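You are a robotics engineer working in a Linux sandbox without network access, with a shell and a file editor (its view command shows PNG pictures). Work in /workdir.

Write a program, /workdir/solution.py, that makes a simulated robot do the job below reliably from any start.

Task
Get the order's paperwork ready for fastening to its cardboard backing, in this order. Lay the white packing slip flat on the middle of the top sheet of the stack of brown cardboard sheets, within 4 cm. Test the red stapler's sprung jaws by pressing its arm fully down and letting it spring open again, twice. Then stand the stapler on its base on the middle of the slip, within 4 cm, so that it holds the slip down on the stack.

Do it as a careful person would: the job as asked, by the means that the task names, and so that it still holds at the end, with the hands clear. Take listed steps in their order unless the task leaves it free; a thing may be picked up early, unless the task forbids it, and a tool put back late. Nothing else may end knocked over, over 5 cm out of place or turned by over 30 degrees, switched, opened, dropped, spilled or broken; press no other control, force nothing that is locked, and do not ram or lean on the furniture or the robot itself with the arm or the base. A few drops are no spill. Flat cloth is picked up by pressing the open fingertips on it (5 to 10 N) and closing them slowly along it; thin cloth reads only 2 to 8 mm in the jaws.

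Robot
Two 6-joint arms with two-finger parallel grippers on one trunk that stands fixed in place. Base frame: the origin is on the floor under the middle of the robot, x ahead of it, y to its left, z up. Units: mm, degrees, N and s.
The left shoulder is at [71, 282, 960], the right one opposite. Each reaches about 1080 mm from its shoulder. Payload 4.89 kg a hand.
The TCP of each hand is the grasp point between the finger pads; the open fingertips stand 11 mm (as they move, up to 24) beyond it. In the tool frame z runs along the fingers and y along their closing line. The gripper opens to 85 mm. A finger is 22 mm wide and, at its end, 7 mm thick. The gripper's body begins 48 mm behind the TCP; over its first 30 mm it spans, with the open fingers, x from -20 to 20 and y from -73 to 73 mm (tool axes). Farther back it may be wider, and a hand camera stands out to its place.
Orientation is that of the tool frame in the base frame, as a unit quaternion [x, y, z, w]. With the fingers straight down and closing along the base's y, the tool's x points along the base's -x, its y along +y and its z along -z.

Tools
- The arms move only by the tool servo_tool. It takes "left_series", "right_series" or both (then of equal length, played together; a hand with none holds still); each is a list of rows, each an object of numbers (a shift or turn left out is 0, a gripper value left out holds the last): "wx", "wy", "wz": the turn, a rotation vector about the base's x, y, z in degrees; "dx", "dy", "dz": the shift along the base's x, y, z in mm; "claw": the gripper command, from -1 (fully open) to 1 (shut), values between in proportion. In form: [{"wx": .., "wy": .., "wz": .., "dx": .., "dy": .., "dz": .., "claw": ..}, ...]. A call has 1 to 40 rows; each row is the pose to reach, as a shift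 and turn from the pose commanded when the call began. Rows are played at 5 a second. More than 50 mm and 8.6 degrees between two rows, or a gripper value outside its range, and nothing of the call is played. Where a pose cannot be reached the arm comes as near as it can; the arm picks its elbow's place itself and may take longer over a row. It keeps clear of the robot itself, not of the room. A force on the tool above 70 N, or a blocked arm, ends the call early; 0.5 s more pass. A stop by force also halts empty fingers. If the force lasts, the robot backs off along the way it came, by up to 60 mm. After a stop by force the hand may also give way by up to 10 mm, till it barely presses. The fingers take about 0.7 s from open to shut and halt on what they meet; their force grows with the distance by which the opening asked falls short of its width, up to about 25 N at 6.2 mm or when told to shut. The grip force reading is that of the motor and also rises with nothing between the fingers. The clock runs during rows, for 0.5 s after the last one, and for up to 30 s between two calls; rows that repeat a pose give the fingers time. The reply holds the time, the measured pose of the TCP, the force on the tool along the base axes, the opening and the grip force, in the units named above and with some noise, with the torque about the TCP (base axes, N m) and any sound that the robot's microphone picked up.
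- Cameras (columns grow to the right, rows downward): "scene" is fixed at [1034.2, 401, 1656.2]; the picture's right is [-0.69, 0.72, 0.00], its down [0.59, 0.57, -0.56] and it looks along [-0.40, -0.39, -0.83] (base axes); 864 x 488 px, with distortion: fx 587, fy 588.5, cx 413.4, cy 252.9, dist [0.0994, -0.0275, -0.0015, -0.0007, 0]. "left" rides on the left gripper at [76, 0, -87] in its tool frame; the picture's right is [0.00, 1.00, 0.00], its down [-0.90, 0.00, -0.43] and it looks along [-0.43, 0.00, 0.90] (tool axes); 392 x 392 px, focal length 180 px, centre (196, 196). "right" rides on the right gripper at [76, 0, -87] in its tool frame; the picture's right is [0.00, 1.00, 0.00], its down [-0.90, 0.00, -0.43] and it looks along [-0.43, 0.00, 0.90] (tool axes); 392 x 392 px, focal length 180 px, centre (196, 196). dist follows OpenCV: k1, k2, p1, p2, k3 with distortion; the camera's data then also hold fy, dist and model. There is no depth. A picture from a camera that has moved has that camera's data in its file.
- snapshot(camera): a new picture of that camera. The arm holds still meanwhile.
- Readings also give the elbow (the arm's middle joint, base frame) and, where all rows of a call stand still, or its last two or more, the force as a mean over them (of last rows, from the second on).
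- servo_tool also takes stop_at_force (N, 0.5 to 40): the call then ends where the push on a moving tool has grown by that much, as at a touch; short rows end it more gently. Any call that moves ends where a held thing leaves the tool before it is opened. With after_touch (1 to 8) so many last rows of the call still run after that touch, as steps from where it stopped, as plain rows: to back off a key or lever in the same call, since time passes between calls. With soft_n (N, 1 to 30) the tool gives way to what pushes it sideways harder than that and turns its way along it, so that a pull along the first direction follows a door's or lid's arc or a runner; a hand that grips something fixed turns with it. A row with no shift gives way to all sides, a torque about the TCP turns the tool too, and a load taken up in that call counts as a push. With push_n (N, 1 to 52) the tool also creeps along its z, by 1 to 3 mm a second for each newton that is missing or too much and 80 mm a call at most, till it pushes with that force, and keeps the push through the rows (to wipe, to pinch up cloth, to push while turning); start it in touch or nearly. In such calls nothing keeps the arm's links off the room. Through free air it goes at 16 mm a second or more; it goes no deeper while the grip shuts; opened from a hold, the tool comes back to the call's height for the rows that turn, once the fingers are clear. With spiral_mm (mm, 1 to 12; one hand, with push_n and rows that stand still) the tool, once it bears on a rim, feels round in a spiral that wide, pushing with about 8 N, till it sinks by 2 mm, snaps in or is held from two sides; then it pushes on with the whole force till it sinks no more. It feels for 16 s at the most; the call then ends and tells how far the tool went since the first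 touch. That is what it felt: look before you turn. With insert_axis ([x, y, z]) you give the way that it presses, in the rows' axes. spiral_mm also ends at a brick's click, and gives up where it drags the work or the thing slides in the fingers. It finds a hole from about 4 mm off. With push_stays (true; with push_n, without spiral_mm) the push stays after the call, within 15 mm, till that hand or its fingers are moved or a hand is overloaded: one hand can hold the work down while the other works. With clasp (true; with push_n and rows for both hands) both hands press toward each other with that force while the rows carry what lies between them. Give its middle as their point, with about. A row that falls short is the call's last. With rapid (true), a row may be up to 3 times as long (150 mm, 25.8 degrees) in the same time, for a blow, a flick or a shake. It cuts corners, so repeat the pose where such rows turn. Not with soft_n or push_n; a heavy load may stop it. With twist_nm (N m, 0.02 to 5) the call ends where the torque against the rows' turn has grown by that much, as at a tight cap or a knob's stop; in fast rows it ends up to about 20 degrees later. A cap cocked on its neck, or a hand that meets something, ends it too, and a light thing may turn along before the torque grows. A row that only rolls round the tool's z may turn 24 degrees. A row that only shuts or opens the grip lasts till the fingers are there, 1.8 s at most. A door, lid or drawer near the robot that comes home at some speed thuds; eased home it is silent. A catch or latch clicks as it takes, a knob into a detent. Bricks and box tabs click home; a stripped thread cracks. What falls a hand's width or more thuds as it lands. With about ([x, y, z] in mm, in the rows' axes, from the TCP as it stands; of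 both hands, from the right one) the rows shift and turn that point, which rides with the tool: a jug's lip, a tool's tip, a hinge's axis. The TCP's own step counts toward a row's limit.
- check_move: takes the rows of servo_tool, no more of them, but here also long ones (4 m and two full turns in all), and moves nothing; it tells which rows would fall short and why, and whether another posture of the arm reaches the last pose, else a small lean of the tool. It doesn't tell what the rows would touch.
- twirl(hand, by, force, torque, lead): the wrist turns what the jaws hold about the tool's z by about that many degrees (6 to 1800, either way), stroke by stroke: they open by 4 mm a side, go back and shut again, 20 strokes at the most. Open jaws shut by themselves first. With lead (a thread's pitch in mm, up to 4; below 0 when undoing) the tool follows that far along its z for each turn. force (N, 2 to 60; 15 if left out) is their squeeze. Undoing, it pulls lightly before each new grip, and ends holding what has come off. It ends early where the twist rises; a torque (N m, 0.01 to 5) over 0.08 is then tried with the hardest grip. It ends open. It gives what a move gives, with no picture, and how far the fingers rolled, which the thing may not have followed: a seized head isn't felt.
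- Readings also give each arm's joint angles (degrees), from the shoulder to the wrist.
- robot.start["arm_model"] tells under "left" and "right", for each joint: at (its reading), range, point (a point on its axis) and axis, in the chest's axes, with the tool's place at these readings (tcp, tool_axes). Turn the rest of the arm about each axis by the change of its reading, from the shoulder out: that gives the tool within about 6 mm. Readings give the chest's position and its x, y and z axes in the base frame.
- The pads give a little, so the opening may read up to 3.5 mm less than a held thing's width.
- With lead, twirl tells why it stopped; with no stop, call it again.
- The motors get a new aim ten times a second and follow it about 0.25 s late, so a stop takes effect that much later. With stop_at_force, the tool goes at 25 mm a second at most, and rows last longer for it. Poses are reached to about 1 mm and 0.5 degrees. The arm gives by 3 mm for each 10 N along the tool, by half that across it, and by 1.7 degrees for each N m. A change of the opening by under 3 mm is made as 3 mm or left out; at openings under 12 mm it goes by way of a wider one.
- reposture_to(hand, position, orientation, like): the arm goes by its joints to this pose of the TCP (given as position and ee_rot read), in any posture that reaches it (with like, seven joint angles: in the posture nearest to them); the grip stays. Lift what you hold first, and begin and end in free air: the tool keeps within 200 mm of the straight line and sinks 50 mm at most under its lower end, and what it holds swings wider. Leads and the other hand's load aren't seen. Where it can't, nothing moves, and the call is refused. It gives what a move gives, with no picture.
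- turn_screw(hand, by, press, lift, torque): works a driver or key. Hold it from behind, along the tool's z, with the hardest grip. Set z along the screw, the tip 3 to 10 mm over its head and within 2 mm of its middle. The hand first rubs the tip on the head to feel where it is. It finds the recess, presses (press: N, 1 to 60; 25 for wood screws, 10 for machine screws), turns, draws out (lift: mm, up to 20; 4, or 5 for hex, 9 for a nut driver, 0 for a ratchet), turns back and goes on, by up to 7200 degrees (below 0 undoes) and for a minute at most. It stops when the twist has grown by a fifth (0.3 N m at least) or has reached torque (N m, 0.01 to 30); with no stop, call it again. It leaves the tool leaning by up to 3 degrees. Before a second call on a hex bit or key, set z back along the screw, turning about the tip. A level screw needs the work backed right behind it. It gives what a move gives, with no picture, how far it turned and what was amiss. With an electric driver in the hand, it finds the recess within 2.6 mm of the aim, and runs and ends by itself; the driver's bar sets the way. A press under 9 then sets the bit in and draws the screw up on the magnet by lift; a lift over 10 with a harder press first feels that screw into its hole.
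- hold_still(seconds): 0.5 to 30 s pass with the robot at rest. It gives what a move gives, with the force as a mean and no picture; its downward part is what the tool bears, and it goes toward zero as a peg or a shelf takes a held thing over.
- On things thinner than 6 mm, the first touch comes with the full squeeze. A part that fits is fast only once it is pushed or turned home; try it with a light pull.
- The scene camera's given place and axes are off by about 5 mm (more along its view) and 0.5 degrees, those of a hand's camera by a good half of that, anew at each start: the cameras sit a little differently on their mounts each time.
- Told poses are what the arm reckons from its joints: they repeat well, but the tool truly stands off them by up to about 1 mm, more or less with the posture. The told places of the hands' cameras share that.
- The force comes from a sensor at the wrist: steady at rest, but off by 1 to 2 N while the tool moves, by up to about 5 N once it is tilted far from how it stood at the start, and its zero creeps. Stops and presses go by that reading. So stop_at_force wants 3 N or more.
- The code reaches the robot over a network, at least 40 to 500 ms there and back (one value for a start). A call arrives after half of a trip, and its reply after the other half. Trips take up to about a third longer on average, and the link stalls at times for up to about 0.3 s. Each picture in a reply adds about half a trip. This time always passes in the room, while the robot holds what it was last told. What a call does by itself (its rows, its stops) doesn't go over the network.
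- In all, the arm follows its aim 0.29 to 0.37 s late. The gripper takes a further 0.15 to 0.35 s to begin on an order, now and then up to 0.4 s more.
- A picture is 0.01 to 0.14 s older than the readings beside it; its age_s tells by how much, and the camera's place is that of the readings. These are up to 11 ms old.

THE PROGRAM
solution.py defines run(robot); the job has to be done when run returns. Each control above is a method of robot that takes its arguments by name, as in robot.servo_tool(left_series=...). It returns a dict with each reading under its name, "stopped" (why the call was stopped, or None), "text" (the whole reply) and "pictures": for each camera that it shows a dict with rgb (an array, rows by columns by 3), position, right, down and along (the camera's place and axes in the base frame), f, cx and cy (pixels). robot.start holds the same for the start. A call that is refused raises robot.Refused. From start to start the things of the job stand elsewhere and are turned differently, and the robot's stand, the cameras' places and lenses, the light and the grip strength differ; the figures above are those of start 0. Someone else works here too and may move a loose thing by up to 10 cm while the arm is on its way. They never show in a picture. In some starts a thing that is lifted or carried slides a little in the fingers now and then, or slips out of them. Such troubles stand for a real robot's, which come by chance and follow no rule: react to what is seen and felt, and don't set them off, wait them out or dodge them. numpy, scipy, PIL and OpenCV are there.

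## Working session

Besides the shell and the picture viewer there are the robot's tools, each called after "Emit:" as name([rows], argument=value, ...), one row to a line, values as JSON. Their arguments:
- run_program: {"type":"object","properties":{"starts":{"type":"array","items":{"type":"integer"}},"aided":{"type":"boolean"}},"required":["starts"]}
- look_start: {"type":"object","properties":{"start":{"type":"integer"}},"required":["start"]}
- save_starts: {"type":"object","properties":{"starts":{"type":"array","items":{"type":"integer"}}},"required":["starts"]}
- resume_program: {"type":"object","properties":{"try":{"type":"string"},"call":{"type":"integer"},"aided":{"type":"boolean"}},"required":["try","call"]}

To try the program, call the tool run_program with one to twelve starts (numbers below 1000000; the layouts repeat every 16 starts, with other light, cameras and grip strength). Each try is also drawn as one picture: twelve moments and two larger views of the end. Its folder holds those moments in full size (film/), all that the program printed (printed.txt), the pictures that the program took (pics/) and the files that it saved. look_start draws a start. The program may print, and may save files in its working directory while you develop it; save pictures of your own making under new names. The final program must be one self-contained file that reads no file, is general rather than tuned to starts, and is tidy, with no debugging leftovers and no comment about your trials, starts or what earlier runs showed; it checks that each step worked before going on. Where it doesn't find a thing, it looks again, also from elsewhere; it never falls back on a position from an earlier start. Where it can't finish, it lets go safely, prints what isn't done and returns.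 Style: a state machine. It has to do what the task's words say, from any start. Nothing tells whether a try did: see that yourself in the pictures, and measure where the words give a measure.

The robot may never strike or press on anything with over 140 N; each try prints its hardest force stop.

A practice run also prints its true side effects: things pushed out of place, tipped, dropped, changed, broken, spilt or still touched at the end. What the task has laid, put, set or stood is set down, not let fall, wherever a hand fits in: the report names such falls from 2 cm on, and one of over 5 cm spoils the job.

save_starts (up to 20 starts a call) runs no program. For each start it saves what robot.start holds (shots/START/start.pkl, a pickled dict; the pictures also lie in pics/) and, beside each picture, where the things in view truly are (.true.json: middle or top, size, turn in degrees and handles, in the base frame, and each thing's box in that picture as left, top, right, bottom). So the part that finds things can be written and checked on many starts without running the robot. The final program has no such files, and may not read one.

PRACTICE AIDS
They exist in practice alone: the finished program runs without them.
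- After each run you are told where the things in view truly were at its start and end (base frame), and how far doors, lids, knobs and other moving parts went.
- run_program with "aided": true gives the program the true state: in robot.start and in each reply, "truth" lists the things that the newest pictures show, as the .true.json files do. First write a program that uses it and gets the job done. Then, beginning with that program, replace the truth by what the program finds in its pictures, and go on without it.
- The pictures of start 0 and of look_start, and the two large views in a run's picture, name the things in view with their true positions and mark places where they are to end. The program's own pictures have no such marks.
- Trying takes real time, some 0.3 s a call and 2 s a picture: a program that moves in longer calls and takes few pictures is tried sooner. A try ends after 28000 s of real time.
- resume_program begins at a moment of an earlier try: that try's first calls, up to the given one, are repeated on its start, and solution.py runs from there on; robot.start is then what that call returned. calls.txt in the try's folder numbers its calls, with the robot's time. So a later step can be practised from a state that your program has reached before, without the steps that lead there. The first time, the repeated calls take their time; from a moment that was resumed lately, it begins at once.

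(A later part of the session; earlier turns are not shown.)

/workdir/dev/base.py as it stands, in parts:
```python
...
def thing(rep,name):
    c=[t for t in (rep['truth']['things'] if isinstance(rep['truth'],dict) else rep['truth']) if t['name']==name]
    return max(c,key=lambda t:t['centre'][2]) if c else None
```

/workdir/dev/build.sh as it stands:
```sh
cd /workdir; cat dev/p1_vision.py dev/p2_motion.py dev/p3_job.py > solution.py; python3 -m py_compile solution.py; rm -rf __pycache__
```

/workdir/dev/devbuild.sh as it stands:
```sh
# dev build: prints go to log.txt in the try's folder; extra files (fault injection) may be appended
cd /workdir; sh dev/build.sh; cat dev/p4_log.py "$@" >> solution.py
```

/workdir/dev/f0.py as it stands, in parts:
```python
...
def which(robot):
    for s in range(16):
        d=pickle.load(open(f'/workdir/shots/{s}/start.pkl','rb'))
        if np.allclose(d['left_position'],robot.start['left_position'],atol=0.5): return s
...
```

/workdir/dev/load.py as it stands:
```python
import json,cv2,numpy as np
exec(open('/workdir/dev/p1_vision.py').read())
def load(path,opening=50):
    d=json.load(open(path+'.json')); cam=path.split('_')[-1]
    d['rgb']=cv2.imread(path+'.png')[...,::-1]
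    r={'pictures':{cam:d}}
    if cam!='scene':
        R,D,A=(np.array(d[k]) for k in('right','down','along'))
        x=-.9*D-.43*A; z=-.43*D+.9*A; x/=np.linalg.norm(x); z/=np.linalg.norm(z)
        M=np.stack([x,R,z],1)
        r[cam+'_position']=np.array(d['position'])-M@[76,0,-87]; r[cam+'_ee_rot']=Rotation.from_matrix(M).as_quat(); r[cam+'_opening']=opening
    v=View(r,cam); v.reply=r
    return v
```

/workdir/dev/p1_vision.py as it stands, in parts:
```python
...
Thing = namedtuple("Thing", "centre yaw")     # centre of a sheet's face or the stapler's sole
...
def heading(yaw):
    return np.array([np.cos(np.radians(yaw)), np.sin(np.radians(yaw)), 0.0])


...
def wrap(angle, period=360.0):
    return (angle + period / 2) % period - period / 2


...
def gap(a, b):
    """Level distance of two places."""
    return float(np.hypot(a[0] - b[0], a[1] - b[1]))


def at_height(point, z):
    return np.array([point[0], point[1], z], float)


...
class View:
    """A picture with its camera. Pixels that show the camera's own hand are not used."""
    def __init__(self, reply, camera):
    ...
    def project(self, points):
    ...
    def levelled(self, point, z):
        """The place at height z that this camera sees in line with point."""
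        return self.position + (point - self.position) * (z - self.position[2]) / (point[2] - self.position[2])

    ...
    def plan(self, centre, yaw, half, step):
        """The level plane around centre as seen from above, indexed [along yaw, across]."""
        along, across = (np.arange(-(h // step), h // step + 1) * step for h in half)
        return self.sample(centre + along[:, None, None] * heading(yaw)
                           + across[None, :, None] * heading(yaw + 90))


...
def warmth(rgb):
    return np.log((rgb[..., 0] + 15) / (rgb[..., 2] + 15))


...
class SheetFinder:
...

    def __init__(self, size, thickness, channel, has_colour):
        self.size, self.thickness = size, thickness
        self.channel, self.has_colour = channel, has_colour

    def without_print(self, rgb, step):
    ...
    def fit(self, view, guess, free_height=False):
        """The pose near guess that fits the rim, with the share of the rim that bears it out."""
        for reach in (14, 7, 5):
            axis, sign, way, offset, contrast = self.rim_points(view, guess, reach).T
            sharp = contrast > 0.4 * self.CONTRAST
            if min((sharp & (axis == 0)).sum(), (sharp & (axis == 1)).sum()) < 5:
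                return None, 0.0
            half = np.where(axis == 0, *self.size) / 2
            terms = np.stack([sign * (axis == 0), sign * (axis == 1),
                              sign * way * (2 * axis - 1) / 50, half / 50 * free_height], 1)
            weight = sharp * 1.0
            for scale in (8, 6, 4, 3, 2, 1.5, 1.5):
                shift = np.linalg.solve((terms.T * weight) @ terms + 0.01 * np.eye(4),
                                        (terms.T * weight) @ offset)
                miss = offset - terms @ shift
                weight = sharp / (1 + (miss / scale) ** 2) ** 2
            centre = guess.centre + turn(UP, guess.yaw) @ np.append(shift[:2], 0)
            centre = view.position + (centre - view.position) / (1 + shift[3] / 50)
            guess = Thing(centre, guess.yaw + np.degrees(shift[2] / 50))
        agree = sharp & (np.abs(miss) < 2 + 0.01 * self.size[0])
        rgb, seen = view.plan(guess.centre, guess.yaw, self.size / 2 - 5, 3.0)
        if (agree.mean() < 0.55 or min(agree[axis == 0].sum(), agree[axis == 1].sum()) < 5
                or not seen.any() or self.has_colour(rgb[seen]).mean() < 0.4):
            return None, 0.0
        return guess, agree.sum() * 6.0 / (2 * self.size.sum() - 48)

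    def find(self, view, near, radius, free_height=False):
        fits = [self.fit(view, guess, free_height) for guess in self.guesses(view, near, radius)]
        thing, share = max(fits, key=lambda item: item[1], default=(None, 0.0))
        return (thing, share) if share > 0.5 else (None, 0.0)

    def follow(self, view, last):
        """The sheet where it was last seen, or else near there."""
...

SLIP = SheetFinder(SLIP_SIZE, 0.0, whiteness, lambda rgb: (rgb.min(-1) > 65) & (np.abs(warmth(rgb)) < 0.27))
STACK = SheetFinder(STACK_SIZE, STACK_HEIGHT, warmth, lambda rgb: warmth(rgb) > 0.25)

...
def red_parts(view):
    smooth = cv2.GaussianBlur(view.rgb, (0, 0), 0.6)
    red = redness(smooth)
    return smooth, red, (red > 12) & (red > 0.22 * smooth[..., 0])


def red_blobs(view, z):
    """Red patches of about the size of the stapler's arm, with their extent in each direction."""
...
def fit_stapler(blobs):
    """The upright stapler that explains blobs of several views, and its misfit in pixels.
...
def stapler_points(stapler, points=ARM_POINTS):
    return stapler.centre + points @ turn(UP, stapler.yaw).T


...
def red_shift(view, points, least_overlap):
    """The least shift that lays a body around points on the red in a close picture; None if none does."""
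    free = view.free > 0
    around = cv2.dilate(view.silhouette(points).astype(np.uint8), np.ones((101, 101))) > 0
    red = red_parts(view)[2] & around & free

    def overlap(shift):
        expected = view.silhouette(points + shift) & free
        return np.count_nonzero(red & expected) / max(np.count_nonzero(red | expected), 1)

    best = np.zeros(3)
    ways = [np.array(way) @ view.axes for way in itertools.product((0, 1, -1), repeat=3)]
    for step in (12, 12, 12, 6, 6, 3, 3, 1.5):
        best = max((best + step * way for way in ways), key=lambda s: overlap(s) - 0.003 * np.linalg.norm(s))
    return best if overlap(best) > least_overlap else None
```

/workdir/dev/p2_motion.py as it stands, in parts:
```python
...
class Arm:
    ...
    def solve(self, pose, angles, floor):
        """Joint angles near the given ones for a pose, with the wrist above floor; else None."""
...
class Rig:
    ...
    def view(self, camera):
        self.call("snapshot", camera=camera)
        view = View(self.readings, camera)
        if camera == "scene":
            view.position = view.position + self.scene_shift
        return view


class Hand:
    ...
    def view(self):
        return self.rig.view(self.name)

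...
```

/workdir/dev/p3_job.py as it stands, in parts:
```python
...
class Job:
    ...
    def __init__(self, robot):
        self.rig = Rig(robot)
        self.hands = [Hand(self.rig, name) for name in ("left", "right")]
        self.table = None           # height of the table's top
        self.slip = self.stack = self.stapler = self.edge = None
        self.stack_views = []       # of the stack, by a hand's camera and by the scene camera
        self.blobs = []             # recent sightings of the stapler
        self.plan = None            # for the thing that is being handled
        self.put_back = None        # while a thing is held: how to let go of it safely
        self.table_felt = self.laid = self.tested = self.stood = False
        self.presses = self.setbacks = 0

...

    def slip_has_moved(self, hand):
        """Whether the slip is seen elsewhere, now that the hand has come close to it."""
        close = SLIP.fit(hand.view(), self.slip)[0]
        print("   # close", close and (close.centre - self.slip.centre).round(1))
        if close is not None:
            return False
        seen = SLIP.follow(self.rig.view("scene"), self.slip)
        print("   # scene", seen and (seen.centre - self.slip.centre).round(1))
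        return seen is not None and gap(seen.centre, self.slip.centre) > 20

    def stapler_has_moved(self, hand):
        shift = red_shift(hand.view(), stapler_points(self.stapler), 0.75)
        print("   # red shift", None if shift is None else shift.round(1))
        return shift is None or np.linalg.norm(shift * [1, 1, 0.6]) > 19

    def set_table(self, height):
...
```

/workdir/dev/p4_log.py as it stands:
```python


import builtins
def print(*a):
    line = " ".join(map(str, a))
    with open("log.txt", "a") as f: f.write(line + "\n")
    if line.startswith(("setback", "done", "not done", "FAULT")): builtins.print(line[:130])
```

```bash
cd /workdir; python3 - <<'E'
exec(open('/workdir/dev/load.py').read())
np.set_printoptions(suppress=True,precision=2,linewidth=170)
rows=[]
for f,c in(('1116/pics/002_scene',(749,108)),('1116/pics/008_left',(749,100)),('1116/pics/076_left',(749,100)),('5120/pics/002_scene',(740,184)),('5120/pics/086_left',(749,169))):
    v=load('runs/028_start'+f,85)
    rgb,seen=v.plan(np.array([*c,760.]),-45,(190,150),1.0)
    w=np.clip(warmth(rgb)*250+60,0,255)
    rows.append(np.vstack([rgb[...,::-1],np.dstack([w*seen]*3)]).astype(np.uint8))
    print(f,'stack',np.median(rgb[60:130,70:230],(0,1)),np.median(warmth(rgb[60:130,70:230])).round(2),'table',np.median(rgb[100:280,15:40],(0,1)),np.median(warmth(rgb[100:280,15:40])).round(2))
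cv2.imwrite('/tmp/m.png',np.hstack(rows))
E
```

```text
1116/pics/002_scene stack [147.72 115.86  78.  ] 0.56 table [42.06 40.97 40.56] 0.03
1116/pics/008_left stack [134.66 106.57  69.81] 0.56 table [47.33 49.22 51.59] -0.07
1116/pics/076_left stack [123.71  97.44  63.16] 0.56 table [28.77 30.06 31.06] -0.05
5120/pics/002_scene stack [107.09  83.88  53.59] 0.57 table [28.81 27.77 26.25] 0.06
5120/pics/086_left stack [143.88 114.88  75.56] 0.56 table [46.11 45.73 45.41] 0.01
```

View /tmp/m.png

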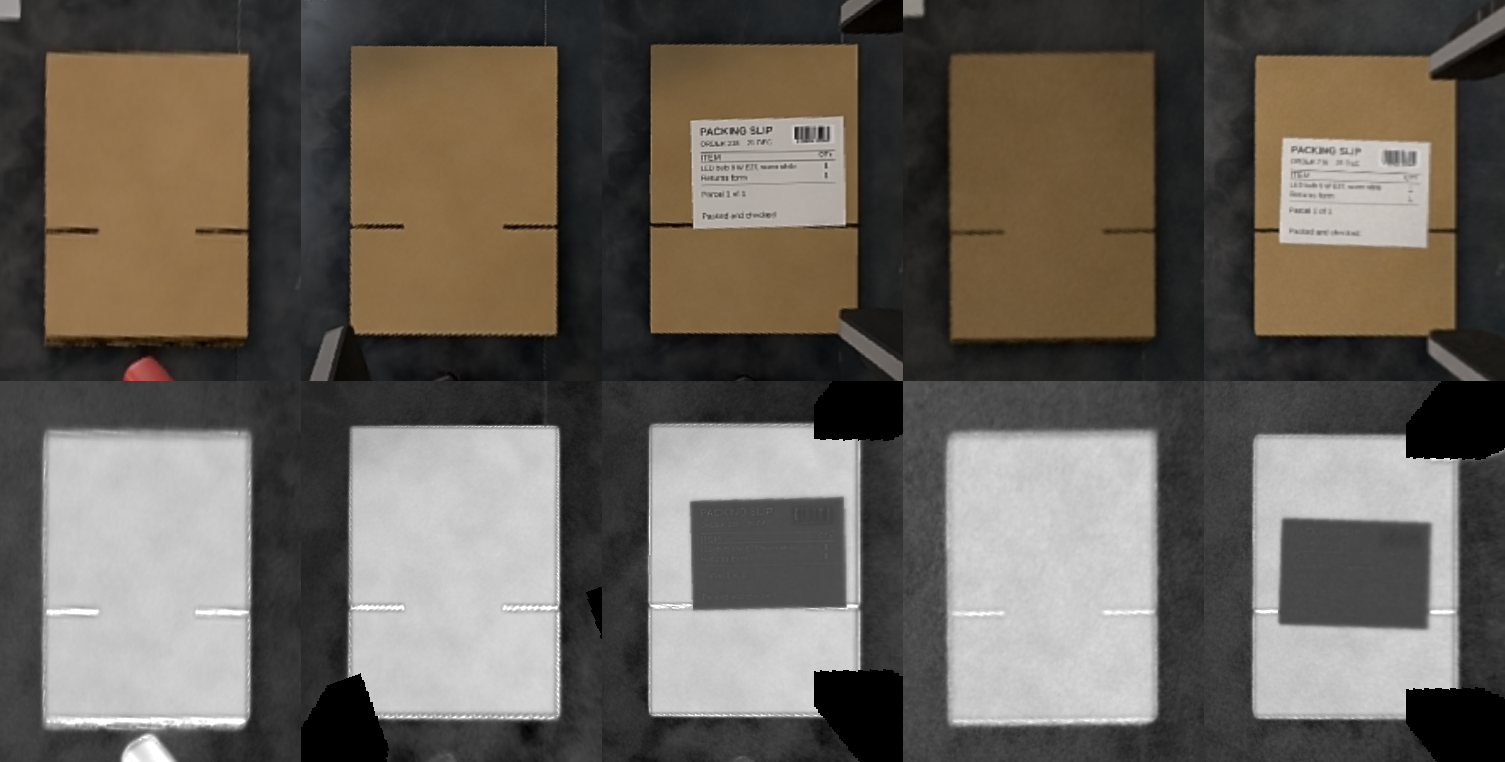

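```bash
cd /workdir; cp dev/p1_vision.py /tmp/old_vision.py; python3 - <<'E'
def rep(p,a,b):
    s=open(p).read(); assert s.count(a)==1,a; open(p,'w').write(s.replace(a,b))
p='dev/p1_vision.py'
rep(p,'''        """The pose near guess that fits the rim, with the share of the rim that bears it out."""
        for reach in (14, 7, 5):
''','''        """The pose near guess that fits the rim, with the share of the rim that bears it out.

        The sheet's apparent size tells its height; where that is known, it only takes up the camera's error.
        """
        level, damping = guess.centre[2], np.diag([0.01, 0.01, 0.01, 0.01 if free_height else 20.0])
        for reach in (14, 7, 5):
''')
rep(p,'''                              sign * way * (2 * axis - 1) / 50, half / 50 * free_height], 1)
''','''                              sign * way * (2 * axis - 1) / 50, half / 50], 1)
''')
rep(p,'''                shift = np.linalg.solve((terms.T * weight) @ terms + 0.01 * np.eye(4),
                                        (terms.T * weight) @ offset)
''','''                shift = np.linalg.solve((terms.T * weight) @ terms + damping, (terms.T * weight) @ offset)
''')
rep(p,'''            return None, 0.0
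        return guess, agree.sum()''','''            return None, 0.0
        if not free_height:
            if abs(guess.centre[2] - level) > 4 + 0.05 * (view.position[2] - level):
                return None, 0.0
            guess = Thing(view.levelled(guess.centre, level), guess.yaw)
        return guess, agree.sum()''')
rep(p,'''    red = red_parts(view)[2] & around & free
''','''    labels = cv2.connectedComponents((red_parts(view)[2] & around).astype(np.uint8))[1]
    if not labels.any():
        return None
    red = (labels == np.bincount(labels[labels > 0]).argmax()) & free       # without reflections of the arm
''')
E
cat > /tmp/t3.py <<'E'
import glob,json,sys
from multiprocessing import Pool
exec(open('/workdir/dev/load.py').read())
OLD={}; exec(open('/tmp/old_vision.py').read(),OLD)
cv2.setNumThreads(1)
C={0:(750,170),1:(750,28),2:(785,64),3:(750,28),4:(750,99),5:(820,170),6:(750,28),7:(785,134),8:(785,134),9:(714,64),10:(714,134),11:(750,29),12:(750,99),13:(750,28),14:(679,99),15:(679,99)}
def job(d):
    s=int(d.split('start')[1]); c=np.array([*C[s%16],760.]); out=[]; rng=np.random.default_rng(s)
    for f in sorted(glob.glob(d+'/pics/*.png'))[3:]:
        j=json.load(open(f[:-4]+'.json')); sc='scene' in f
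        if not sc and (gap(j['position'],c)>170 or j['position'][2]<1000): continue
        v=load(f[:-4],85); g=Thing(c+np.append(rng.normal(0,8,2),0),-45+rng.normal(0,1))
        r=[]
        for F in(OLD['STACK'],STACK):
            t=F.follow(v,g); r+=[np.nan]*3 if t is None else [*(t.centre-c)[:2],F.fit(v,t)[1]]
        out.append([sc,*r])
    a=np.array(out,float)
    for k in(1,4): a[a[:,0]==1,k:k+2]-=np.nanmedian(a[a[:,0]==1,k:k+2],0)
    return a
if __name__=='__main__':
    with Pool(4) as P: a=np.vstack(P.map(job,sorted(glob.glob('runs/02[678]_*'))))
    np.set_printoptions(suppress=True,precision=2)
    for sc in(0,1):
        b=a[a[:,0]==sc]
        for k,n in((1,'old'),(4,'new')):
            e=np.hypot(b[:,k],b[:,k+1]); print('scene' if sc else 'hand',n,len(b),'none',np.isnan(e).sum(),'err',np.nanpercentile(e,[50,90,99,100]),'share',np.nanpercentile(b[:,k+2],[5,25,50]))
E
OMP_NUM_THREADS=1 OPENBLAS_NUM_THREADS=1 timeout 560 python3 /tmp/t3.py
```

```text
hand old 123 none 2 err [ 3.61  6.15  9.28 12.18] share [0.55 0.62 0.71]
hand new 123 none 0 err [2.64 5.3  6.17 6.53] share [0.8  0.83 0.86]
scene old 217 none 22 err [0.5  3.53 5.95 6.29] share [0.   0.66 0.8 ]
scene new 217 none 20 err [0.27 1.38 4.22 6.67] share [0.63 0.8  0.99]
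```

```bash
cd /workdir; cat > /tmp/t4.py <<'E'
import glob,json,sys
from multiprocessing import Pool
exec(open('/workdir/dev/load.py').read())
OLD={}; exec(open('/tmp/old_vision.py').read(),OLD)
cv2.setNumThreads(1)
def job(d):
    s=int(d.split('start')[1]); out=[]; rng=np.random.default_rng(s); last=None; notes=[]
    for f in sorted(glob.glob(d+'/pics/*.png'))[3:]:
        j=json.load(open(f[:-4]+'.json')); sc='scene' in f
        v=load(f[:-4],38)
        if sc:
            r=[F.find(v,np.array([680,0,755.]),560) for F in(OLD['SLIP'],SLIP)]
            a,b=r[0][0],r[1][0]
            if (a is None)!=(b is None) or (a and gap(a.centre,b.centre)>6): notes.append((f[5:],[x[0] and (x[0].centre.round(),round(x[1],2)) for x in r]))
            out.append([2,a is None,b is None,0,0]); continue
        tcp=v.reply[v.camera+'_position']
        if tcp[2]>840 and tcp[0]+tcp[1]<800:
            t,sh=SLIP.find(v,at_height(tcp,750),200)
            last=t if sh>.7 else None
            if last is None: continue
            kind=0; g=Thing(t.centre+np.append(rng.normal(0,14,2),0),t.yaw+rng.normal(0,2))
            r=[F.follow(v,g) for F in(OLD['SLIP'],SLIP)]
        elif last is not None and tcp[2]<800 and gap(tcp,last.centre)<130:
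            kind=1; r=[F.fit(v,last)[0] for F in(OLD['SLIP'],SLIP)]
            moved=Thing(last.centre+35*heading(rng.uniform(0,360)),last.yaw)
            out.append([3,*[F.fit(v,moved)[0] is None for F in(OLD['SLIP'],SLIP)],0,0])
        else: continue
        out.append([kind,*[x is None for x in r],*[0 if x is None else gap(x.centre,last.centre) for x in r]])
    return np.array(out,float),notes
if __name__=='__main__':
    with Pool(4) as P: R=P.map(job,sorted(glob.glob('runs/02[678]_*')))
    a=np.vstack([r[0] for r in R]); np.set_printoptions(suppress=True,precision=1)
    for k,n in enumerate(('follow','close','scene find','close, moved by 35')):
        b=a[a[:,0]==k]; print(n,len(b),'none old/new',b[:,1:3].sum(0),'err',np.percentile(b[:,3:],[50,95,100],axis=0).T.tolist())
    for r in R:
        for n in r[1]: print(n)
E
OMP_NUM_THREADS=1 OPENBLAS_NUM_THREADS=1 timeout 570 python3 /tmp/t4.py | cut -c1-220 | head -24
```

```text
follow 230 none old/new [1. 0.] err [[0.6376837895765526, 3.001526476756763, 4.51049606779618], [0.02956426768884979, 0.28446461414997193, 0.5099264731767039]]
close 151 none old/new [8. 7.] err [[1.1095160000794309, 6.797863831534432, 17.415654745135285], [1.172615970531711, 9.011605891457194, 21.29781850424456]]
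scene find 217 none old/new [61. 56.] err [[0.0, 0.0, 0.0], [0.0, 0.0, 0.0]]
close, moved by 35 151 none old/new [148. 147.] err [[0.0, 0.0, 0.0], [0.0, 0.0, 0.0]]
('026_start30/pics/132_scene.png', [(array([659., 134., 755.]), np.float64(0.67)), (array([646., 128., 755.]), np.float64(0.67))])
('026_start40/pics/058_scene.png', [None, (array([777., 192., 755.]), np.float64(0.56))])
('026_start41/pics/114_scene.png', [None, (array([671., 104., 755.]), np.float64(0.56))])
('026_start41/pics/162_scene.png', [None, (array([ 503., -149.,  755.]), np.float64(0.55))])
('026_start44/pics/057_scene.png', [None, (array([716., 162., 755.]), np.float64(0.59))])
('027_start100/pics/060_scene.png', [None, (array([721., 150., 755.]), np.float64(0.56))])
('027_start101/pics/112_scene.png', [(array([814., 209., 755.]), np.float64(0.55)), None])
('027_start102/pics/152_scene.png', [None, (array([ 546., -162.,  755.]), np.float64(0.58))])
('027_start103/pics/056_scene.png', [(array([471., 521., 755.]), np.float64(0.58)), (array([466., 489., 755.]), np.float64(0.64))])
('027_start104/pics/150_scene.png', [(array([223., 172., 755.]), np.float64(0.59)), (array([222., 182., 755.]), np.float64(0.73))])
('027_start107/pics/105_scene.png', [(array([742.,  55., 755.]), np.float64(0.58)), (array([734.,  53., 755.]), np.float64(0.71))])
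('028_start7122/pics/129_scene.png', [(array([809., 101., 755.]), np.float64(0.59)), None])
('028_start8123/pics/106_scene.png', [None, (array([690.,  73., 755.]), np.float64(0.69))])
```

```bash
cd /workdir; python3 - <<'E'
def rep(p,a,b):
    s=open(p).read(); assert s.count(a)==1,a; open(p,'w').write(s.replace(a,b))
p='dev/p1_vision.py'
rep(p,'''        return (thing, share) if share > 0.5 else (None, 0.0)
''','''        least = 0.5 if radius < 200 else 0.75       # a wide search meets more look-alikes
        return (thing, share) if share > least else (None, 0.0)
''')
p='dev/p3_job.py'
rep(p,'''        self.plan = None            # for''','''        self.doubted = []           # places where a thing seemed to have been moved away
        self.plan = None            # for''')
rep(p,'''    def slip_has_moved(self, hand):''','''    def first_doubt(self, thing):
        """A doubt counts once for a place: if a fresh look has found the thing there again, it was groundless."""
        self.doubted.append(thing.centre)
        return all(gap(place, thing.centre) > 8 for place in self.doubted[:-1])

    def slip_has_moved(self, hand):''')
rep(p,'''        return seen is not None and gap(seen.centre, self.slip.centre) > 20
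''','''        return seen is not None and gap(seen.centre, self.slip.centre) > 20 and self.first_doubt(self.slip)
''')
rep(p,'''        return shift is None or np.linalg.norm(shift * [1, 1, 0.6]) > 19
''','''        return (shift is None or np.linalg.norm(shift * [1, 1, 0.6]) > 15) and self.first_doubt(self.stapler)
''')
E
cat > /tmp/t5.py <<'E'
import glob,json,sys
from multiprocessing import Pool
exec(open('/workdir/dev/load.py').read())
cv2.setNumThreads(1)
def job(d):
    fs=sorted(glob.glob(d+'/pics/*scene.png'))
    if len(fs)<2: return None
    v=load(fs[1][:-4]); out=[]
    r=max((SLIP.find(v,np.array([680,0,960.-b]),560,True) for b in (320,240,160,80)),key=lambda x:x[1])
    z=750 if r[0] is None else r[0].centre[2]
    k=STACK.find(v,np.array([680,0,z+10.]),560)
    return d[5:],r[1],z,k[1]
if __name__=='__main__':
    with Pool(4) as P: R=[r for r in P.map(job,sorted(glob.glob('runs/02[3678]_*')+glob.glob('runs/018_*'))) if r]
    a=np.array([r[1:] for r in R],float); np.set_printoptions(suppress=True,precision=2)
    print(len(a)); print(np.percentile(a,[0,5,25,50,95,100],axis=0)); print([(r[0],*np.round(r[1:],2).tolist()) for r in R if min(r[1],r[3])<.8])
E
OMP_NUM_THREADS=1 OPENBLAS_NUM_THREADS=1 timeout 570 python3 /tmp/t5.py
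```

```text
58
[[  1.   743.64   0.8 ]
 [  1.   747.09   0.8 ]
 [  1.   752.69   1.  ]
 [  1.   759.18   1.  ]
 [  1.   772.13   1.  ]
 [  1.   778.7    1.  ]]
[('018_start16', 1.0, 766.17, 0.8), ('018_start21', 1.0, 769.76, 0.8), ('023_start37', 1.0, 761.61, 0.8), ('023_start53', 1.0, 768.92, 0.8), ('026_start38', 1.0, 755.71, 0.8), ('027_start110', 1.0, 771.77, 0.8)]
```

```bash
cd /workdir; python3 - <<'E'
def rep(p,a,b):
    s=open(p).read(); assert s.count(a)==1,a; open(p,'w').write(s.replace(a,b))
p='dev/p1_vision.py'
rep(p,'''    def __init__(self, size, thickness, channel, has_colour):
        self.size, self.thickness = size, thickness
        self.channel, self.has_colour = channel, has_colour
''','''    def __init__(self, size, thickness, channel, has_colour, sure_share):
        self.size, self.thickness = size, thickness
        self.channel, self.has_colour = channel, has_colour
        self.sure_share = sure_share        # of the rim: tells the sheet from look-alikes in a wide search
''')
rep(p,'''        least = 0.5 if radius < 200 else 0.75       # a wide search meets more look-alikes
        return (thing, share) if share > least else (None, 0.0)
''','''        return (thing, share) if share > (0.5 if radius < 200 else self.sure_share) else (None, 0.0)
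''')
rep(p,"(np.abs(warmth(rgb)) < 0.27))","(np.abs(warmth(rgb)) < 0.27), 0.75)")
rep(p,"lambda rgb: warmth(rgb) > 0.25)","lambda rgb: warmth(rgb) > 0.25, 0.6)")
E
sh dev/devbuild.sh; awk 'length>120{print FILENAME": "FNR": "length}' solution.py | head
```

```text
solution.py: 821: 213
solution.py: 1298: 130
solution.py: 1315: 190
solution.py: 1374: 133
```

Emit:
run_program(starts=[2117,1116,104,103,5120,21,3205,4213])

```text
start 2117: the program ran to its end; ended at 159 s after 116 calls; force stops 0; side effects: none; picture: runs/029_start2117/film.png
truly, at the start (base frame, mm): packing slip middle [509.0, 198.0, 750.0], turned 45.0 degrees; cardboard sheet middle [820.0, 170.0, 757.0], turned -45.0 degrees; stapler arm middle [1032.0, -60.0, 791.0], turned to -0.0 degrees (shut 0.0, open 9.0); stapler middle [1030.0, -60.0, 766.0], turned 4.0 degrees; cardboard sheet middle [820.0, 170.0, 752.0], turned -45.0 degrees; spent tape roll middle [921.0, 496.0, 769.0], turned 23.0 degrees; tape dispenser guard middle [916.0, 552.0, 776.0], turned to 0.0 degrees (shut 10.0, open 80.0); tape dispenser middle [952.0, 529.0, 775.0], turned -45.0 degrees
truly, at the end (base frame, mm): packing slip middle [822.0, 172.0, 760.0], turned 45.0 degrees; cardboard sheet middle [821.0, 170.0, 757.0], turned -45.0 degrees; stapler arm middle [830.0, 175.0, 801.0], turned to -0.0 degrees (shut 0.0, open 9.0); stapler middle [829.0, 174.0, 776.0], turned 46.0 degrees
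truly, parts that move: stapler arm turns from 0 (shut) to 9 (open) degrees: -0 at the start, -0 to 9 on the way, -0 at the end; tape dispenser guard turns from 10 (shut) to 80 (open) degrees: 0 at the start, 0 to 0 on the way, 0 at the end; order carton back flap turns from 0 (shut) to 125 (open) degrees: 104 at the start, 104 to 104 on the way, 104 at the end; order carton right flap turns from 0 (shut) to 125 (open) degrees: 110 at the start, 110 to 110 on the way, 110 at the end; order carton left flap turns from 0 (shut) to 125 (open) degrees: 97 at the start, 97 to 97 on the way, 97 at the end; tape dispenser roller turns from 0 (shut) to 360 (open) degrees: -0 at the start, -0 to -0 on the way, -0 at the end
done: the slip lies on the stack, and the tested stapler stands on it

start 1116: the program ran to its end; ended at 155 s after 114 calls; force stops 0; side effects: none; picture: runs/029_start1116/film.png
truly, at the start (base frame, mm): packing slip middle [438.0, 127.0, 750.0], turned 45.0 degrees; cardboard sheet middle [750.0, 99.0, 757.0], turned -45.0 degrees; stapler arm middle [943.0, -67.0, 791.0], turned to -0.0 degrees (shut 0.0, open 9.0); stapler middle [944.0, -67.0, 766.0], turned 164.0 degrees; cardboard sheet middle [750.0, 99.0, 752.0], turned -45.0 degrees
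truly, at the end (base frame, mm): packing slip middle [752.0, 101.0, 760.0], turned 45.0 degrees; cardboard sheet middle [750.0, 99.0, 757.0], turned -45.0 degrees; stapler arm middle [759.0, 100.0, 801.0], turned to -0.0 degrees (shut 0.0, open 9.0); stapler middle [760.0, 101.0, 776.0], turned -135.0 degrees
truly, parts that move: stapler arm turns from 0 (shut) to 9 (open) degrees: -0 at the start, -0 to 9 on the way, -0 at the end; tape dispenser guard turns from 10 (shut) to 80 (open) degrees: 0 at the start, 0 to 0 on the way, 0 at the end; order carton back flap turns from 0 (shut) to 125 (open) degrees: 104 at the start, 104 to 104 on the way, 104 at the end; order carton right flap turns from 0 (shut) to 125 (open) degrees: 110 at the start, 110 to 110 on the way, 110 at the end; order carton left flap turns from 0 (shut) to 125 (open) degrees: 97 at the start, 97 to 97 on the way, 97 at the end; tape dispenser roller turns from 0 (shut) to 360 (open) degrees: -0 at the start, -0 to -0 on the way, -0 at the end
done: the slip lies on the stack, and the tested stapler stands on it

start 104: the program ran to its end; ended at 149 s after 104 calls; force stops 0; side effects: none; picture: runs/029_start104/film.png
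truly, at the start (base frame, mm): packing slip middle [474.0, 163.0, 750.0], turned 45.0 degrees; cardboard sheet middle [785.0, 135.0, 757.0], turned -45.0 degrees; stapler arm middle [943.0, -93.0, 791.0], turned to -0.0 degrees (shut 0.0, open 9.0); stapler middle [942.0, -93.0, 766.0], turned 7.0 degrees; cardboard sheet middle [785.0, 135.0, 752.0], turned -45.0 degrees; spent tape roll middle [886.0, 461.0, 769.0], turned 23.0 degrees
truly, at the end (base frame, mm): packing slip middle [789.0, 132.0, 760.0], turned 44.0 degrees; cardboard sheet middle [785.0, 135.0, 757.0], turned -45.0 degrees; stapler arm middle [795.0, 141.0, 801.0], turned to -0.0 degrees (shut 0.0, open 9.0); stapler middle [794.0, 140.0, 776.0], turned 44.0 degrees
truly, parts that move: stapler arm turns from 0 (shut) to 9 (open) degrees: -0 at the start, -0 to 9 on the way, -0 at the end; tape dispenser guard turns from 10 (shut) to 80 (open) degrees: 0 at the start, 0 to 0 on the way, 0 at the end; order carton back flap turns from 0 (shut) to 125 (open) degrees: 104 at the start, 104 to 104 on the way, 104 at the end; order carton right flap turns from 0 (shut) to 125 (open) degrees: 110 at the start, 110 to 110 on the way, 110 at the end; tape dispenser roller turns from 0 (shut) to 360 (open) degrees: -0 at the start, -0 to -0 on the way, -0 at the end
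done: the slip lies on the stack, and the tested stapler stands on it

start 103: the program ran to its end; ended at 168 s after 116 calls; force stops 0; side effects: none; picture: runs/029_start103/film.png
truly, at the start (base frame, mm): packing slip middle [474.0, 163.0, 750.0], turned 45.0 degrees; cardboard sheet middle [785.0, 134.0, 757.0], turned -45.0 degrees; stapler arm middle [953.0, -68.0, 791.0], turned to -0.0 degrees (shut 0.0, open 9.0); stapler middle [952.0, -67.0, 766.0], turned -47.0 degrees; cardboard sheet middle [785.0, 134.0, 752.0], turned -45.0 degrees; spent tape roll middle [886.0, 460.0, 769.0], turned 22.0 degrees
truly, at the end (base frame, mm): packing slip middle [788.0, 136.0, 760.0], turned 45.0 degrees; cardboard sheet middle [785.0, 134.0, 757.0], turned -45.0 degrees; stapler arm middle [782.0, 129.0, 801.0], turned to -0.0 degrees (shut 0.0, open 9.0); stapler middle [783.0, 130.0, 776.0], turned -134.0 degrees
truly, parts that move: stapler arm turns from 0 (shut) to 9 (open) degrees: -0 at the start, -0 to 9 on the way, -0 at the end; tape dispenser guard turns from 10 (shut) to 80 (open) degrees: 0 at the start, 0 to 0 on the way, 0 at the end; order carton back flap turns from 0 (shut) to 125 (open) degrees: 104 at the start, 104 to 104 on the way, 104 at the end; tape dispenser roller turns from 0 (shut) to 360 (open) degrees: -0 at the start, -0 to -0 on the way, -0 at the end
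done: the slip lies on the stack, and the tested stapler stands on it

start 5120: the program ran to its end; ended at 170 s after 120 calls; force stops 0; side effects: none; picture: runs/029_start5120/film.png
truly, at the start (base frame, mm): packing slip middle [438.0, 198.0, 750.0], turned 45.0 degrees; cardboard sheet middle [750.0, 170.0, 757.0], turned -45.0 degrees; stapler arm middle [924.0, -60.0, 791.0], turned to -0.0 degrees (shut 0.0, open 9.0); stapler middle [925.0, -61.0, 766.0], turned 116.0 degrees; cardboard sheet middle [750.0, 170.0, 752.0], turned -45.0 degrees
truly, at the end (base frame, mm): packing slip middle [747.0, 168.0, 760.0], turned 46.0 degrees; cardboard sheet middle [750.0, 170.0, 757.0], turned -45.0 degrees; stapler arm middle [742.0, 158.0, 801.0], turned to -0.0 degrees (shut 0.0, open 9.0); stapler middle [743.0, 159.0, 776.0], turned -134.0 degrees
truly, parts that move: stapler arm turns from 0 (shut) to 9 (open) degrees: -0 at the start, -0 to 9 on the way, -0 at the end; tape dispenser guard turns from 10 (shut) to 80 (open) degrees: 0 at the start, 0 to 0 on the way, 0 at the end; order carton back flap turns from 0 (shut) to 125 (open) degrees: 104 at the start, 104 to 104 on the way, 104 at the end; order carton front flap turns from 0 (shut) to 125 (open) degrees: 100 at the start, 100 to 100 on the way, 100 at the end; tape dispenser roller turns from 0 (shut) to 360 (open) degrees: -0 at the start, -0 to -0 on the way, -0 at the end
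done: the slip lies on the stack, and the tested stapler stands on it

start 21: the program ran to its end; ended at 179 s after 126 calls; force stops 0; side effects: none; picture: runs/029_start21/film.png
truly, at the start (base frame, mm): packing slip middle [509.0, 198.0, 750.0], turned 45.0 degrees; cardboard sheet middle [820.0, 170.0, 757.0], turned -45.0 degrees; stapler arm middle [1032.0, -60.0, 791.0], turned to -0.0 degrees (shut 0.0, open 9.0); stapler middle [1030.0, -60.0, 766.0], turned 4.0 degrees; cardboard sheet middle [820.0, 170.0, 752.0], turned -45.0 degrees
truly, at the end (base frame, mm): packing slip middle [825.0, 169.0, 760.0], turned 45.0 degrees; cardboard sheet middle [820.0, 170.0, 757.0], turned -45.0 degrees; stapler arm middle [831.0, 180.0, 801.0], turned to -0.0 degrees (shut 0.0, open 9.0); stapler middle [831.0, 179.0, 776.0], turned 46.0 degrees
truly, parts that move: stapler arm turns from 0 (shut) to 9 (open) degrees: -0 at the start, -0 to 9 on the way, -0 at the end; tape dispenser guard turns from 10 (shut) to 80 (open) degrees: 0 at the start, 0 to 0 on the way, 0 at the end; order carton back flap turns from 0 (shut) to 125 (open) degrees: 104 at the start, 104 to 104 on the way, 104 at the end; order carton right flap turns from 0 (shut) to 125 (open) degrees: 110 at the start, 110 to 110 on the way, 110 at the end; order carton left flap turns from 0 (shut) to 125 (open) degrees: 97 at the start, 97 to 97 on the way, 97 at the end; tape dispenser roller turns from 0 (shut) to 360 (open) degrees: -0 at the start, -0 to -0 on the way, -0 at the end
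done: the slip lies on the stack, and the tested stapler stands on it

start 3205: the program ran to its end; ended at 152 s after 110 calls; force stops 0; side effects: none; picture: runs/029_start3205/film.png
truly, at the start (base frame, mm): packing slip middle [509.0, 198.0, 750.0], turned 45.0 degrees; cardboard sheet middle [820.0, 170.0, 757.0], turned -45.0 degrees; stapler arm middle [1032.0, -60.0, 791.0], turned to -0.0 degrees (shut 0.0, open 9.0); stapler middle [1030.0, -60.0, 766.0], turned 4.0 degrees; cardboard sheet middle [820.0, 170.0, 752.0], turned -45.0 degrees
truly, at the end (base frame, mm): packing slip middle [826.0, 170.0, 760.0], turned 45.0 degrees; cardboard sheet middle [820.0, 170.0, 757.0], turned -45.0 degrees; stapler arm middle [843.0, 180.0, 801.0], turned to -0.0 degrees (shut 0.0, open 9.0); stapler middle [842.0, 179.0, 776.0], turned 44.0 degrees
truly, parts that move: stapler arm turns from 0 (shut) to 9 (open) degrees: -0 at the start, -0 to 9 on the way, -0 at the end; tape dispenser guard turns from 10 (shut) to 80 (open) degrees: 0 at the start, 0 to 0 on the way, 0 at the end; order carton back flap turns from 0 (shut) to 125 (open) degrees: 104 at the start, 104 to 104 on the way, 104 at the end; order carton right flap turns from 0 (shut) to 125 (open) degrees: 110 at the start, 110 to 110 on the way, 110 at the end; order carton left flap turns from 0 (shut) to 125 (open) degrees: 97 at the start, 97 to 97 on the way, 97 at the end; tape dispenser roller turns from 0 (shut) to 360 (open) degrees: -0 at the start, -0 to -0 on the way, -0 at the end
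done: the slip lies on the stack, and the tested stapler stands on it

start 4213: the program ran to its end; ended at 162 s after 115 calls; force stops 0; side effects: none; picture: runs/029_start4213/film.png
truly, at the start (base frame, mm): packing slip middle [509.0, 198.0, 750.0], turned 45.0 degrees; cardboard sheet middle [820.0, 170.0, 757.0], turned -45.0 degrees; stapler arm middle [1032.0, -60.0, 791.0], turned to -0.0 degrees (shut 0.0, open 9.0); stapler middle [1030.0, -60.0, 766.0], turned 4.0 degrees; cardboard sheet middle [820.0, 170.0, 752.0], turned -45.0 degrees
truly, at the end (base frame, mm): packing slip middle [822.0, 167.0, 760.0], turned 45.0 degrees; cardboard sheet middle [820.0, 170.0, 757.0], turned -45.0 degrees; stapler arm middle [828.0, 175.0, 801.0], turned to -0.0 degrees (shut 0.0, open 9.0); stapler middle [827.0, 174.0, 776.0], turned 46.0 degrees
truly, parts that move: stapler arm turns from 0 (shut) to 9 (open) degrees: -0 at the start, -0 to 9 on the way, -0 at the end; tape dispenser guard turns from 10 (shut) to 80 (open) degrees: 0 at the start, 0 to 0 on the way, 0 at the end; order carton back flap turns from 0 (shut) to 125 (open) degrees: 104 at the start, 104 to 104 on the way, 104 at the end; order carton left flap turns from 0 (shut) to 125 (open) degrees: 97 at the start, 97 to 97 on the way, 97 at the end; order carton right flap turns from 0 (shut) to 125 (open) degrees: 110 at the start, 110 to 110 on the way, 110 at the end; tape dispenser roller turns from 0 (shut) to 360 (open) degrees: -0 at the start, -0 to -0 on the way, -0 at the end
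done: the slip lies on the stack, and the tested stapler stands on it
```

```bash
cd /workdir; sed -n '/take_stapler/,$p' runs/029_start3205/log.txt | cut -c1-140; ls shots | tr '\n' ' '; cat runs/029_*/log.txt | grep "# stapler" | awk '{for(i=1;i<=NF;i++){if($i=="misfit")m=$(i+1); if($i=="size")s=$(i+1)} print m/(1+0.012*s), $3, m, s}' | sort -rn | head -5
```

```text
 118.8 s  take_stapler
   # stapler right [1026.9  -58.8  743.3] [1017.8  -59.5  750.2] -175.6 misfit 0.91 size 77 whole 1.0
   # grip with right [ 0.53  0.04 -0.85] [-15.  -1.  49.] skew 0
   # red shift [ 3.8  0.3 -2.4]
   # gripped 35.5 [-2.9, -0.7, 3.8]
 127.6 s  carry_stapler
   # carry 35.5 [-1.4, -1.2, 0.5] -0.0
   # carry 35.5 [-1.0, -1.2, 0.1] -0.0
   # carry 35.5 [-1.2, -1.0, -0.2] 3.2
   # carry 35.5 [-1.2, -1.2, -0.7] 6.4
   # down 2.0 3.5
 144.6 s  review
   # stapler right [835.6 178.8 754.6] [829.8 174.5 760.2] -134.8 misfit 0.69 size 60 whole 1.0
slip 5 mm from the stack's middle, stapler 12 mm from the slip's
 146.5 s  finish
   # stapler scene [844.8 178.3 760.9] [844.6 178.6 760.2] -135.9 misfit 0.35 size 66 whole 1.0
   # last [ 8. 14.]
done: the slip lies on the stack, and the tested stapler stands on it
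0 1 10 11 12 13 14 15 2 3 4 5 6 7 8 9 7.2644 scene 11.1 44
0.627615 right 1.2 76
0.588915 right 1.02 61
0.547368 right 1.04 75
0.501002 right 1.0 83
```

Emit:
save_starts(starts=[900000,900001,900002,900003,900004,900005,900006,900007,900008,900009,900010,900011,900012,900013,900014,900015,900016,900017,900018,900019])

```text
shots/900000: start.pkl, pics/000_scene.true.json, pics/000_right.true.json, pics/000_left.true.json
shots/900001: start.pkl, pics/000_scene.true.json, pics/000_right.true.json, pics/000_left.true.json
shots/900002: start.pkl, pics/000_scene.true.json, pics/000_right.true.json, pics/000_left.true.json
shots/900003: start.pkl, pics/000_scene.true.json, pics/000_right.true.json, pics/000_left.true.json
shots/900004: start.pkl, pics/000_scene.true.json, pics/000_right.true.json, pics/000_left.true.json
shots/900005: start.pkl, pics/000_scene.true.json, pics/000_right.true.json, pics/000_left.true.json
shots/900006: start.pkl, pics/000_scene.true.json, pics/000_right.true.json, pics/000_left.true.json
shots/900007: start.pkl, pics/000_scene.true.json, pics/000_right.true.json, pics/000_left.true.json
shots/900008: start.pkl, pics/000_scene.true.json, pics/000_right.true.json, pics/000_left.true.json
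shots/900009: start.pkl, pics/000_scene.true.json, pics/000_right.true.json, pics/000_left.true.json
shots/900010: start.pkl, pics/000_scene.true.json, pics/000_right.true.json, pics/000_left.true.json
shots/900011: start.pkl, pics/000_scene.true.json, pics/000_right.true.json, pics/000_left.true.json
shots/900012: start.pkl, pics/000_scene.true.json, pics/000_right.true.json, pics/000_left.true.json
shots/900013: start.pkl, pics/000_scene.true.json, pics/000_right.true.json, pics/000_left.true.json
shots/900014: start.pkl, pics/000_scene.true.json, pics/000_right.true.json, pics/000_left.true.json
shots/900015: start.pkl, pics/000_scene.true.json, pics/000_right.true.json, pics/000_left.true.json
shots/900016: start.pkl, pics/000_scene.true.json, pics/000_right.true.json, pics/000_left.true.json
shots/900017: start.pkl, pics/000_scene.true.json, pics/000_right.true.json, pics/000_left.true.json
shots/900018: start.pkl, pics/000_scene.true.json, pics/000_right.true.json, pics/000_left.true.json
shots/900019: start.pkl, pics/000_scene.true.json, pics/000_right.true.json, pics/000_left.true.json
```

Emit:
save_starts(starts=[900020,900021,900022,900023,900024,900025,900026,900027,900028,900029,900030,900031,900032,900033,900034,900035,900036,900037,900038,900039])

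```text
shots/900020: start.pkl, pics/000_scene.true.json, pics/000_right.true.json, pics/000_left.true.json
shots/900021: start.pkl, pics/000_scene.true.json, pics/000_right.true.json, pics/000_left.true.json
shots/900022: start.pkl, pics/000_scene.true.json, pics/000_right.true.json, pics/000_left.true.json
shots/900023: start.pkl, pics/000_scene.true.json, pics/000_right.true.json, pics/000_left.true.json
shots/900024: start.pkl, pics/000_scene.true.json, pics/000_right.true.json, pics/000_left.true.json
shots/900025: start.pkl, pics/000_scene.true.json, pics/000_right.true.json, pics/000_left.true.json
shots/900026: start.pkl, pics/000_scene.true.json, pics/000_right.true.json, pics/000_left.true.json
shots/900027: start.pkl, pics/000_scene.true.json, pics/000_right.true.json, pics/000_left.true.json
shots/900028: start.pkl, pics/000_scene.true.json, pics/000_right.true.json, pics/000_left.true.json
shots/900029: start.pkl, pics/000_scene.true.json, pics/000_right.true.json, pics/000_left.true.json
shots/900030: start.pkl, pics/000_scene.true.json, pics/000_right.true.json, pics/000_left.true.json
shots/900031: start.pkl, pics/000_scene.true.json, pics/000_right.true.json, pics/000_left.true.json
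shots/900032: start.pkl, pics/000_scene.true.json, pics/000_right.true.json, pics/000_left.true.json
shots/900033: start.pkl, pics/000_scene.true.json, pics/000_right.true.json, pics/000_left.true.json
shots/900034: start.pkl, pics/000_scene.true.json, pics/000_right.true.json, pics/000_left.true.json
shots/900035: start.pkl, pics/000_scene.true.json, pics/000_right.true.json, pics/000_left.true.json
shots/900036: start.pkl, pics/000_scene.true.json, pics/000_right.true.json, pics/000_left.true.json
shots/900037: start.pkl, pics/000_scene.true.json, pics/000_right.true.json, pics/000_left.true.json
shots/900038: start.pkl, pics/000_scene.true.json, pics/000_right.true.json, pics/000_left.true.json
shots/900039: start.pkl, pics/000_scene.true.json, pics/000_right.true.json, pics/000_left.true.json
```

Emit:
save_starts(starts=[900040,900041,900042,900043,900044,900045,900046,900047,900048,900049,900050,900051,900052,900053,900054,900055,900056,900057,900058,900059])

```text
shots/900040: start.pkl, pics/000_scene.true.json, pics/000_right.true.json, pics/000_left.true.json
shots/900041: start.pkl, pics/000_scene.true.json, pics/000_right.true.json, pics/000_left.true.json
shots/900042: start.pkl, pics/000_scene.true.json, pics/000_right.true.json, pics/000_left.true.json
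shots/900043: start.pkl, pics/000_scene.true.json, pics/000_right.true.json, pics/000_left.true.json
shots/900044: start.pkl, pics/000_scene.true.json, pics/000_right.true.json, pics/000_left.true.json
shots/900045: start.pkl, pics/000_scene.true.json, pics/000_right.true.json, pics/000_left.true.json
shots/900046: start.pkl, pics/000_scene.true.json, pics/000_right.true.json, pics/000_left.true.json
shots/900047: start.pkl, pics/000_scene.true.json, pics/000_right.true.json, pics/000_left.true.json
shots/900048: start.pkl, pics/000_scene.true.json, pics/000_right.true.json, pics/000_left.true.json
shots/900049: start.pkl, pics/000_scene.true.json, pics/000_right.true.json, pics/000_left.true.json
shots/900050: start.pkl, pics/000_scene.true.json, pics/000_right.true.json, pics/000_left.true.json
shots/900051: start.pkl, pics/000_scene.true.json, pics/000_right.true.json, pics/000_left.true.json
shots/900052: start.pkl, pics/000_scene.true.json, pics/000_right.true.json, pics/000_left.true.json
shots/900053: start.pkl, pics/000_scene.true.json, pics/000_right.true.json, pics/000_left.true.json
shots/900054: start.pkl, pics/000_scene.true.json, pics/000_right.true.json, pics/000_left.true.json
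shots/900055: start.pkl, pics/000_scene.true.json, pics/000_right.true.json, pics/000_left.true.json
shots/900056: start.pkl, pics/000_scene.true.json, pics/000_right.true.json, pics/000_left.true.json
shots/900057: start.pkl, pics/000_scene.true.json, pics/000_right.true.json, pics/000_left.true.json
shots/900058: start.pkl, pics/000_scene.true.json, pics/000_right.true.json, pics/000_left.true.json
shots/900059: start.pkl, pics/000_scene.true.json, pics/000_right.true.json, pics/000_left.true.json
```

```bash
cd /workdir; head -c 700 shots/900000/pics/000_scene.true.json | tr -d ' \n'; echo
```

```text
{"time_s":0.0,"things":[{"name":"packingslip","centre":[438.0,198.0,750.0],"size":[148.0,105.0,0.0],"yaw":45.0,"tilt":0,"foot_top_z":[750.0,750.0],"box":[394,183,458,212]},{"name":"cardboardsheet","centre":[750.0,170.0,757.0],"size":[280.0,200.0,5.0],"yaw":-45.0,"tilt":0,"foot_top_z":[755.0,760.0],"box":[469,222,586,331]},{"name":"staplerarm","centre":[924.0,-60.0,791.0],"handles":[[942.0,-97.0,806.0]],"moves":"turns","axis":[0.9,0.44,0.0],"pivot":[899.0,-8.0,774.0],"now":-0.0,"shut_open":[0.0,9.0],"box":[493,350,535,433]},{"name":"stapler","centre":[925.0,-61.0,766.0],"size":[150.0,38.0,32.0],"yaw":11
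```

```bash
cd /workdir; cat > /tmp/t6.py <<'E'
import glob,json,sys,pickle
from multiprocessing import Pool
exec(open('/workdir/dev/load.py').read())
cv2.setNumThreads(1)
def job(d):
    st=pickle.load(open(d+'/start.pkl','rb')); v=View(st,'scene')
    T={t['name'].replace(' ',''):t for t in json.load(open(d+'/pics/000_scene.true.json'))['things'][::-1]}
    r=max((SLIP.find(v,np.array([680,0,960.-b]),560,True) for b in (320,240,160,80)),key=lambda x:x[1])
    k=STACK.find(v,np.array([680,0,760.]),560)
    err=lambda t,n: np.nan if t is None or n not in T else gap(t.centre,T[n]['centre'])
    fits=[]
    for b in red_blobs(v,750):
        s,m=fit_stapler([b]); size=np.hypot(*np.ptp(v.project(stapler_points(s))[0],axis=0))
        if size>40: fits.append((m/(1+.012*size),s))
    fits.sort(key=lambda x:x[0]); m,s=fits[0] if fits else (np.nan,None)
    yaw=np.nan if s is None or 'stapler' not in T else abs(wrap(s.yaw-180-T['stapler']['yaw']))
    rgb,_=v.plan(np.array([*T['cardboardsheet']['centre'][:2],760.]),-45,(100,70),4.)
    sl,_=v.plan(np.array([*T['packingslip']['centre'][:2],750.]),45,(50,35),4.) if 'packingslip' in T else (rgb*np.nan,0)
    return [int(d[6:]),r[1],err(r[0],'packingslip'),k[1],err(k[0],'cardboardsheet'),m,err(s,'stapler'),yaw,sum(f[0]<1 for f in fits),np.median(warmth(rgb)),np.median(warmth(sl)),np.median(sl.min(-1))]
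if __name__=='__main__':
    with Pool(4) as P: a=np.array(P.map(job,sorted(glob.glob('shots/9000*'))),float)
    np.set_printoptions(suppress=True,precision=2,linewidth=160)
    print('start slipshare err stackshare err misfit err yaw n warmstack warmslip white'); print(np.nanpercentile(a[:,1:],[0,5,50,95,100],axis=0))
    for r in a:
        if not(r[1]>.85 and r[2]<40 and r[3]>.7 and r[4]<30 and r[5]<.8 and r[6]<30 and r[7]<8 and r[8]==1): print(r)
E
OMP_NUM_THREADS=1 OPENBLAS_NUM_THREADS=1 timeout 570 python3 /tmp/t6.py
```

```text
start slipshare err stackshare err misfit err yaw n warmstack warmslip white
[[  0.8    1.16   0.64   1.37   0.1    1.19   0.01   1.     0.27  -0.2  138.  ]
 [  0.96   3.32   0.79   2.29   0.12   2.92   0.03   1.     0.41  -0.07 150.12]
 [  1.     9.03   1.     8.45   0.19   7.44   0.35   1.     0.5    0.03 170.02]
 [  1.    20.83   1.    18.63   0.4   16.58   1.02   1.     0.59   0.1  202.6 ]
 [  1.    26.92   1.    23.78   0.75  21.79   2.43   1.     0.65   0.17 230.68]]
[900017.        0.8       4.01      1.        8.79      0.19      9.61      0.56      1.        0.52     -0.03    160.38]
[900043.        1.       11.79      0.64     10.45      0.36     12.4       0.39      1.        0.52      0.02    175.41]
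```

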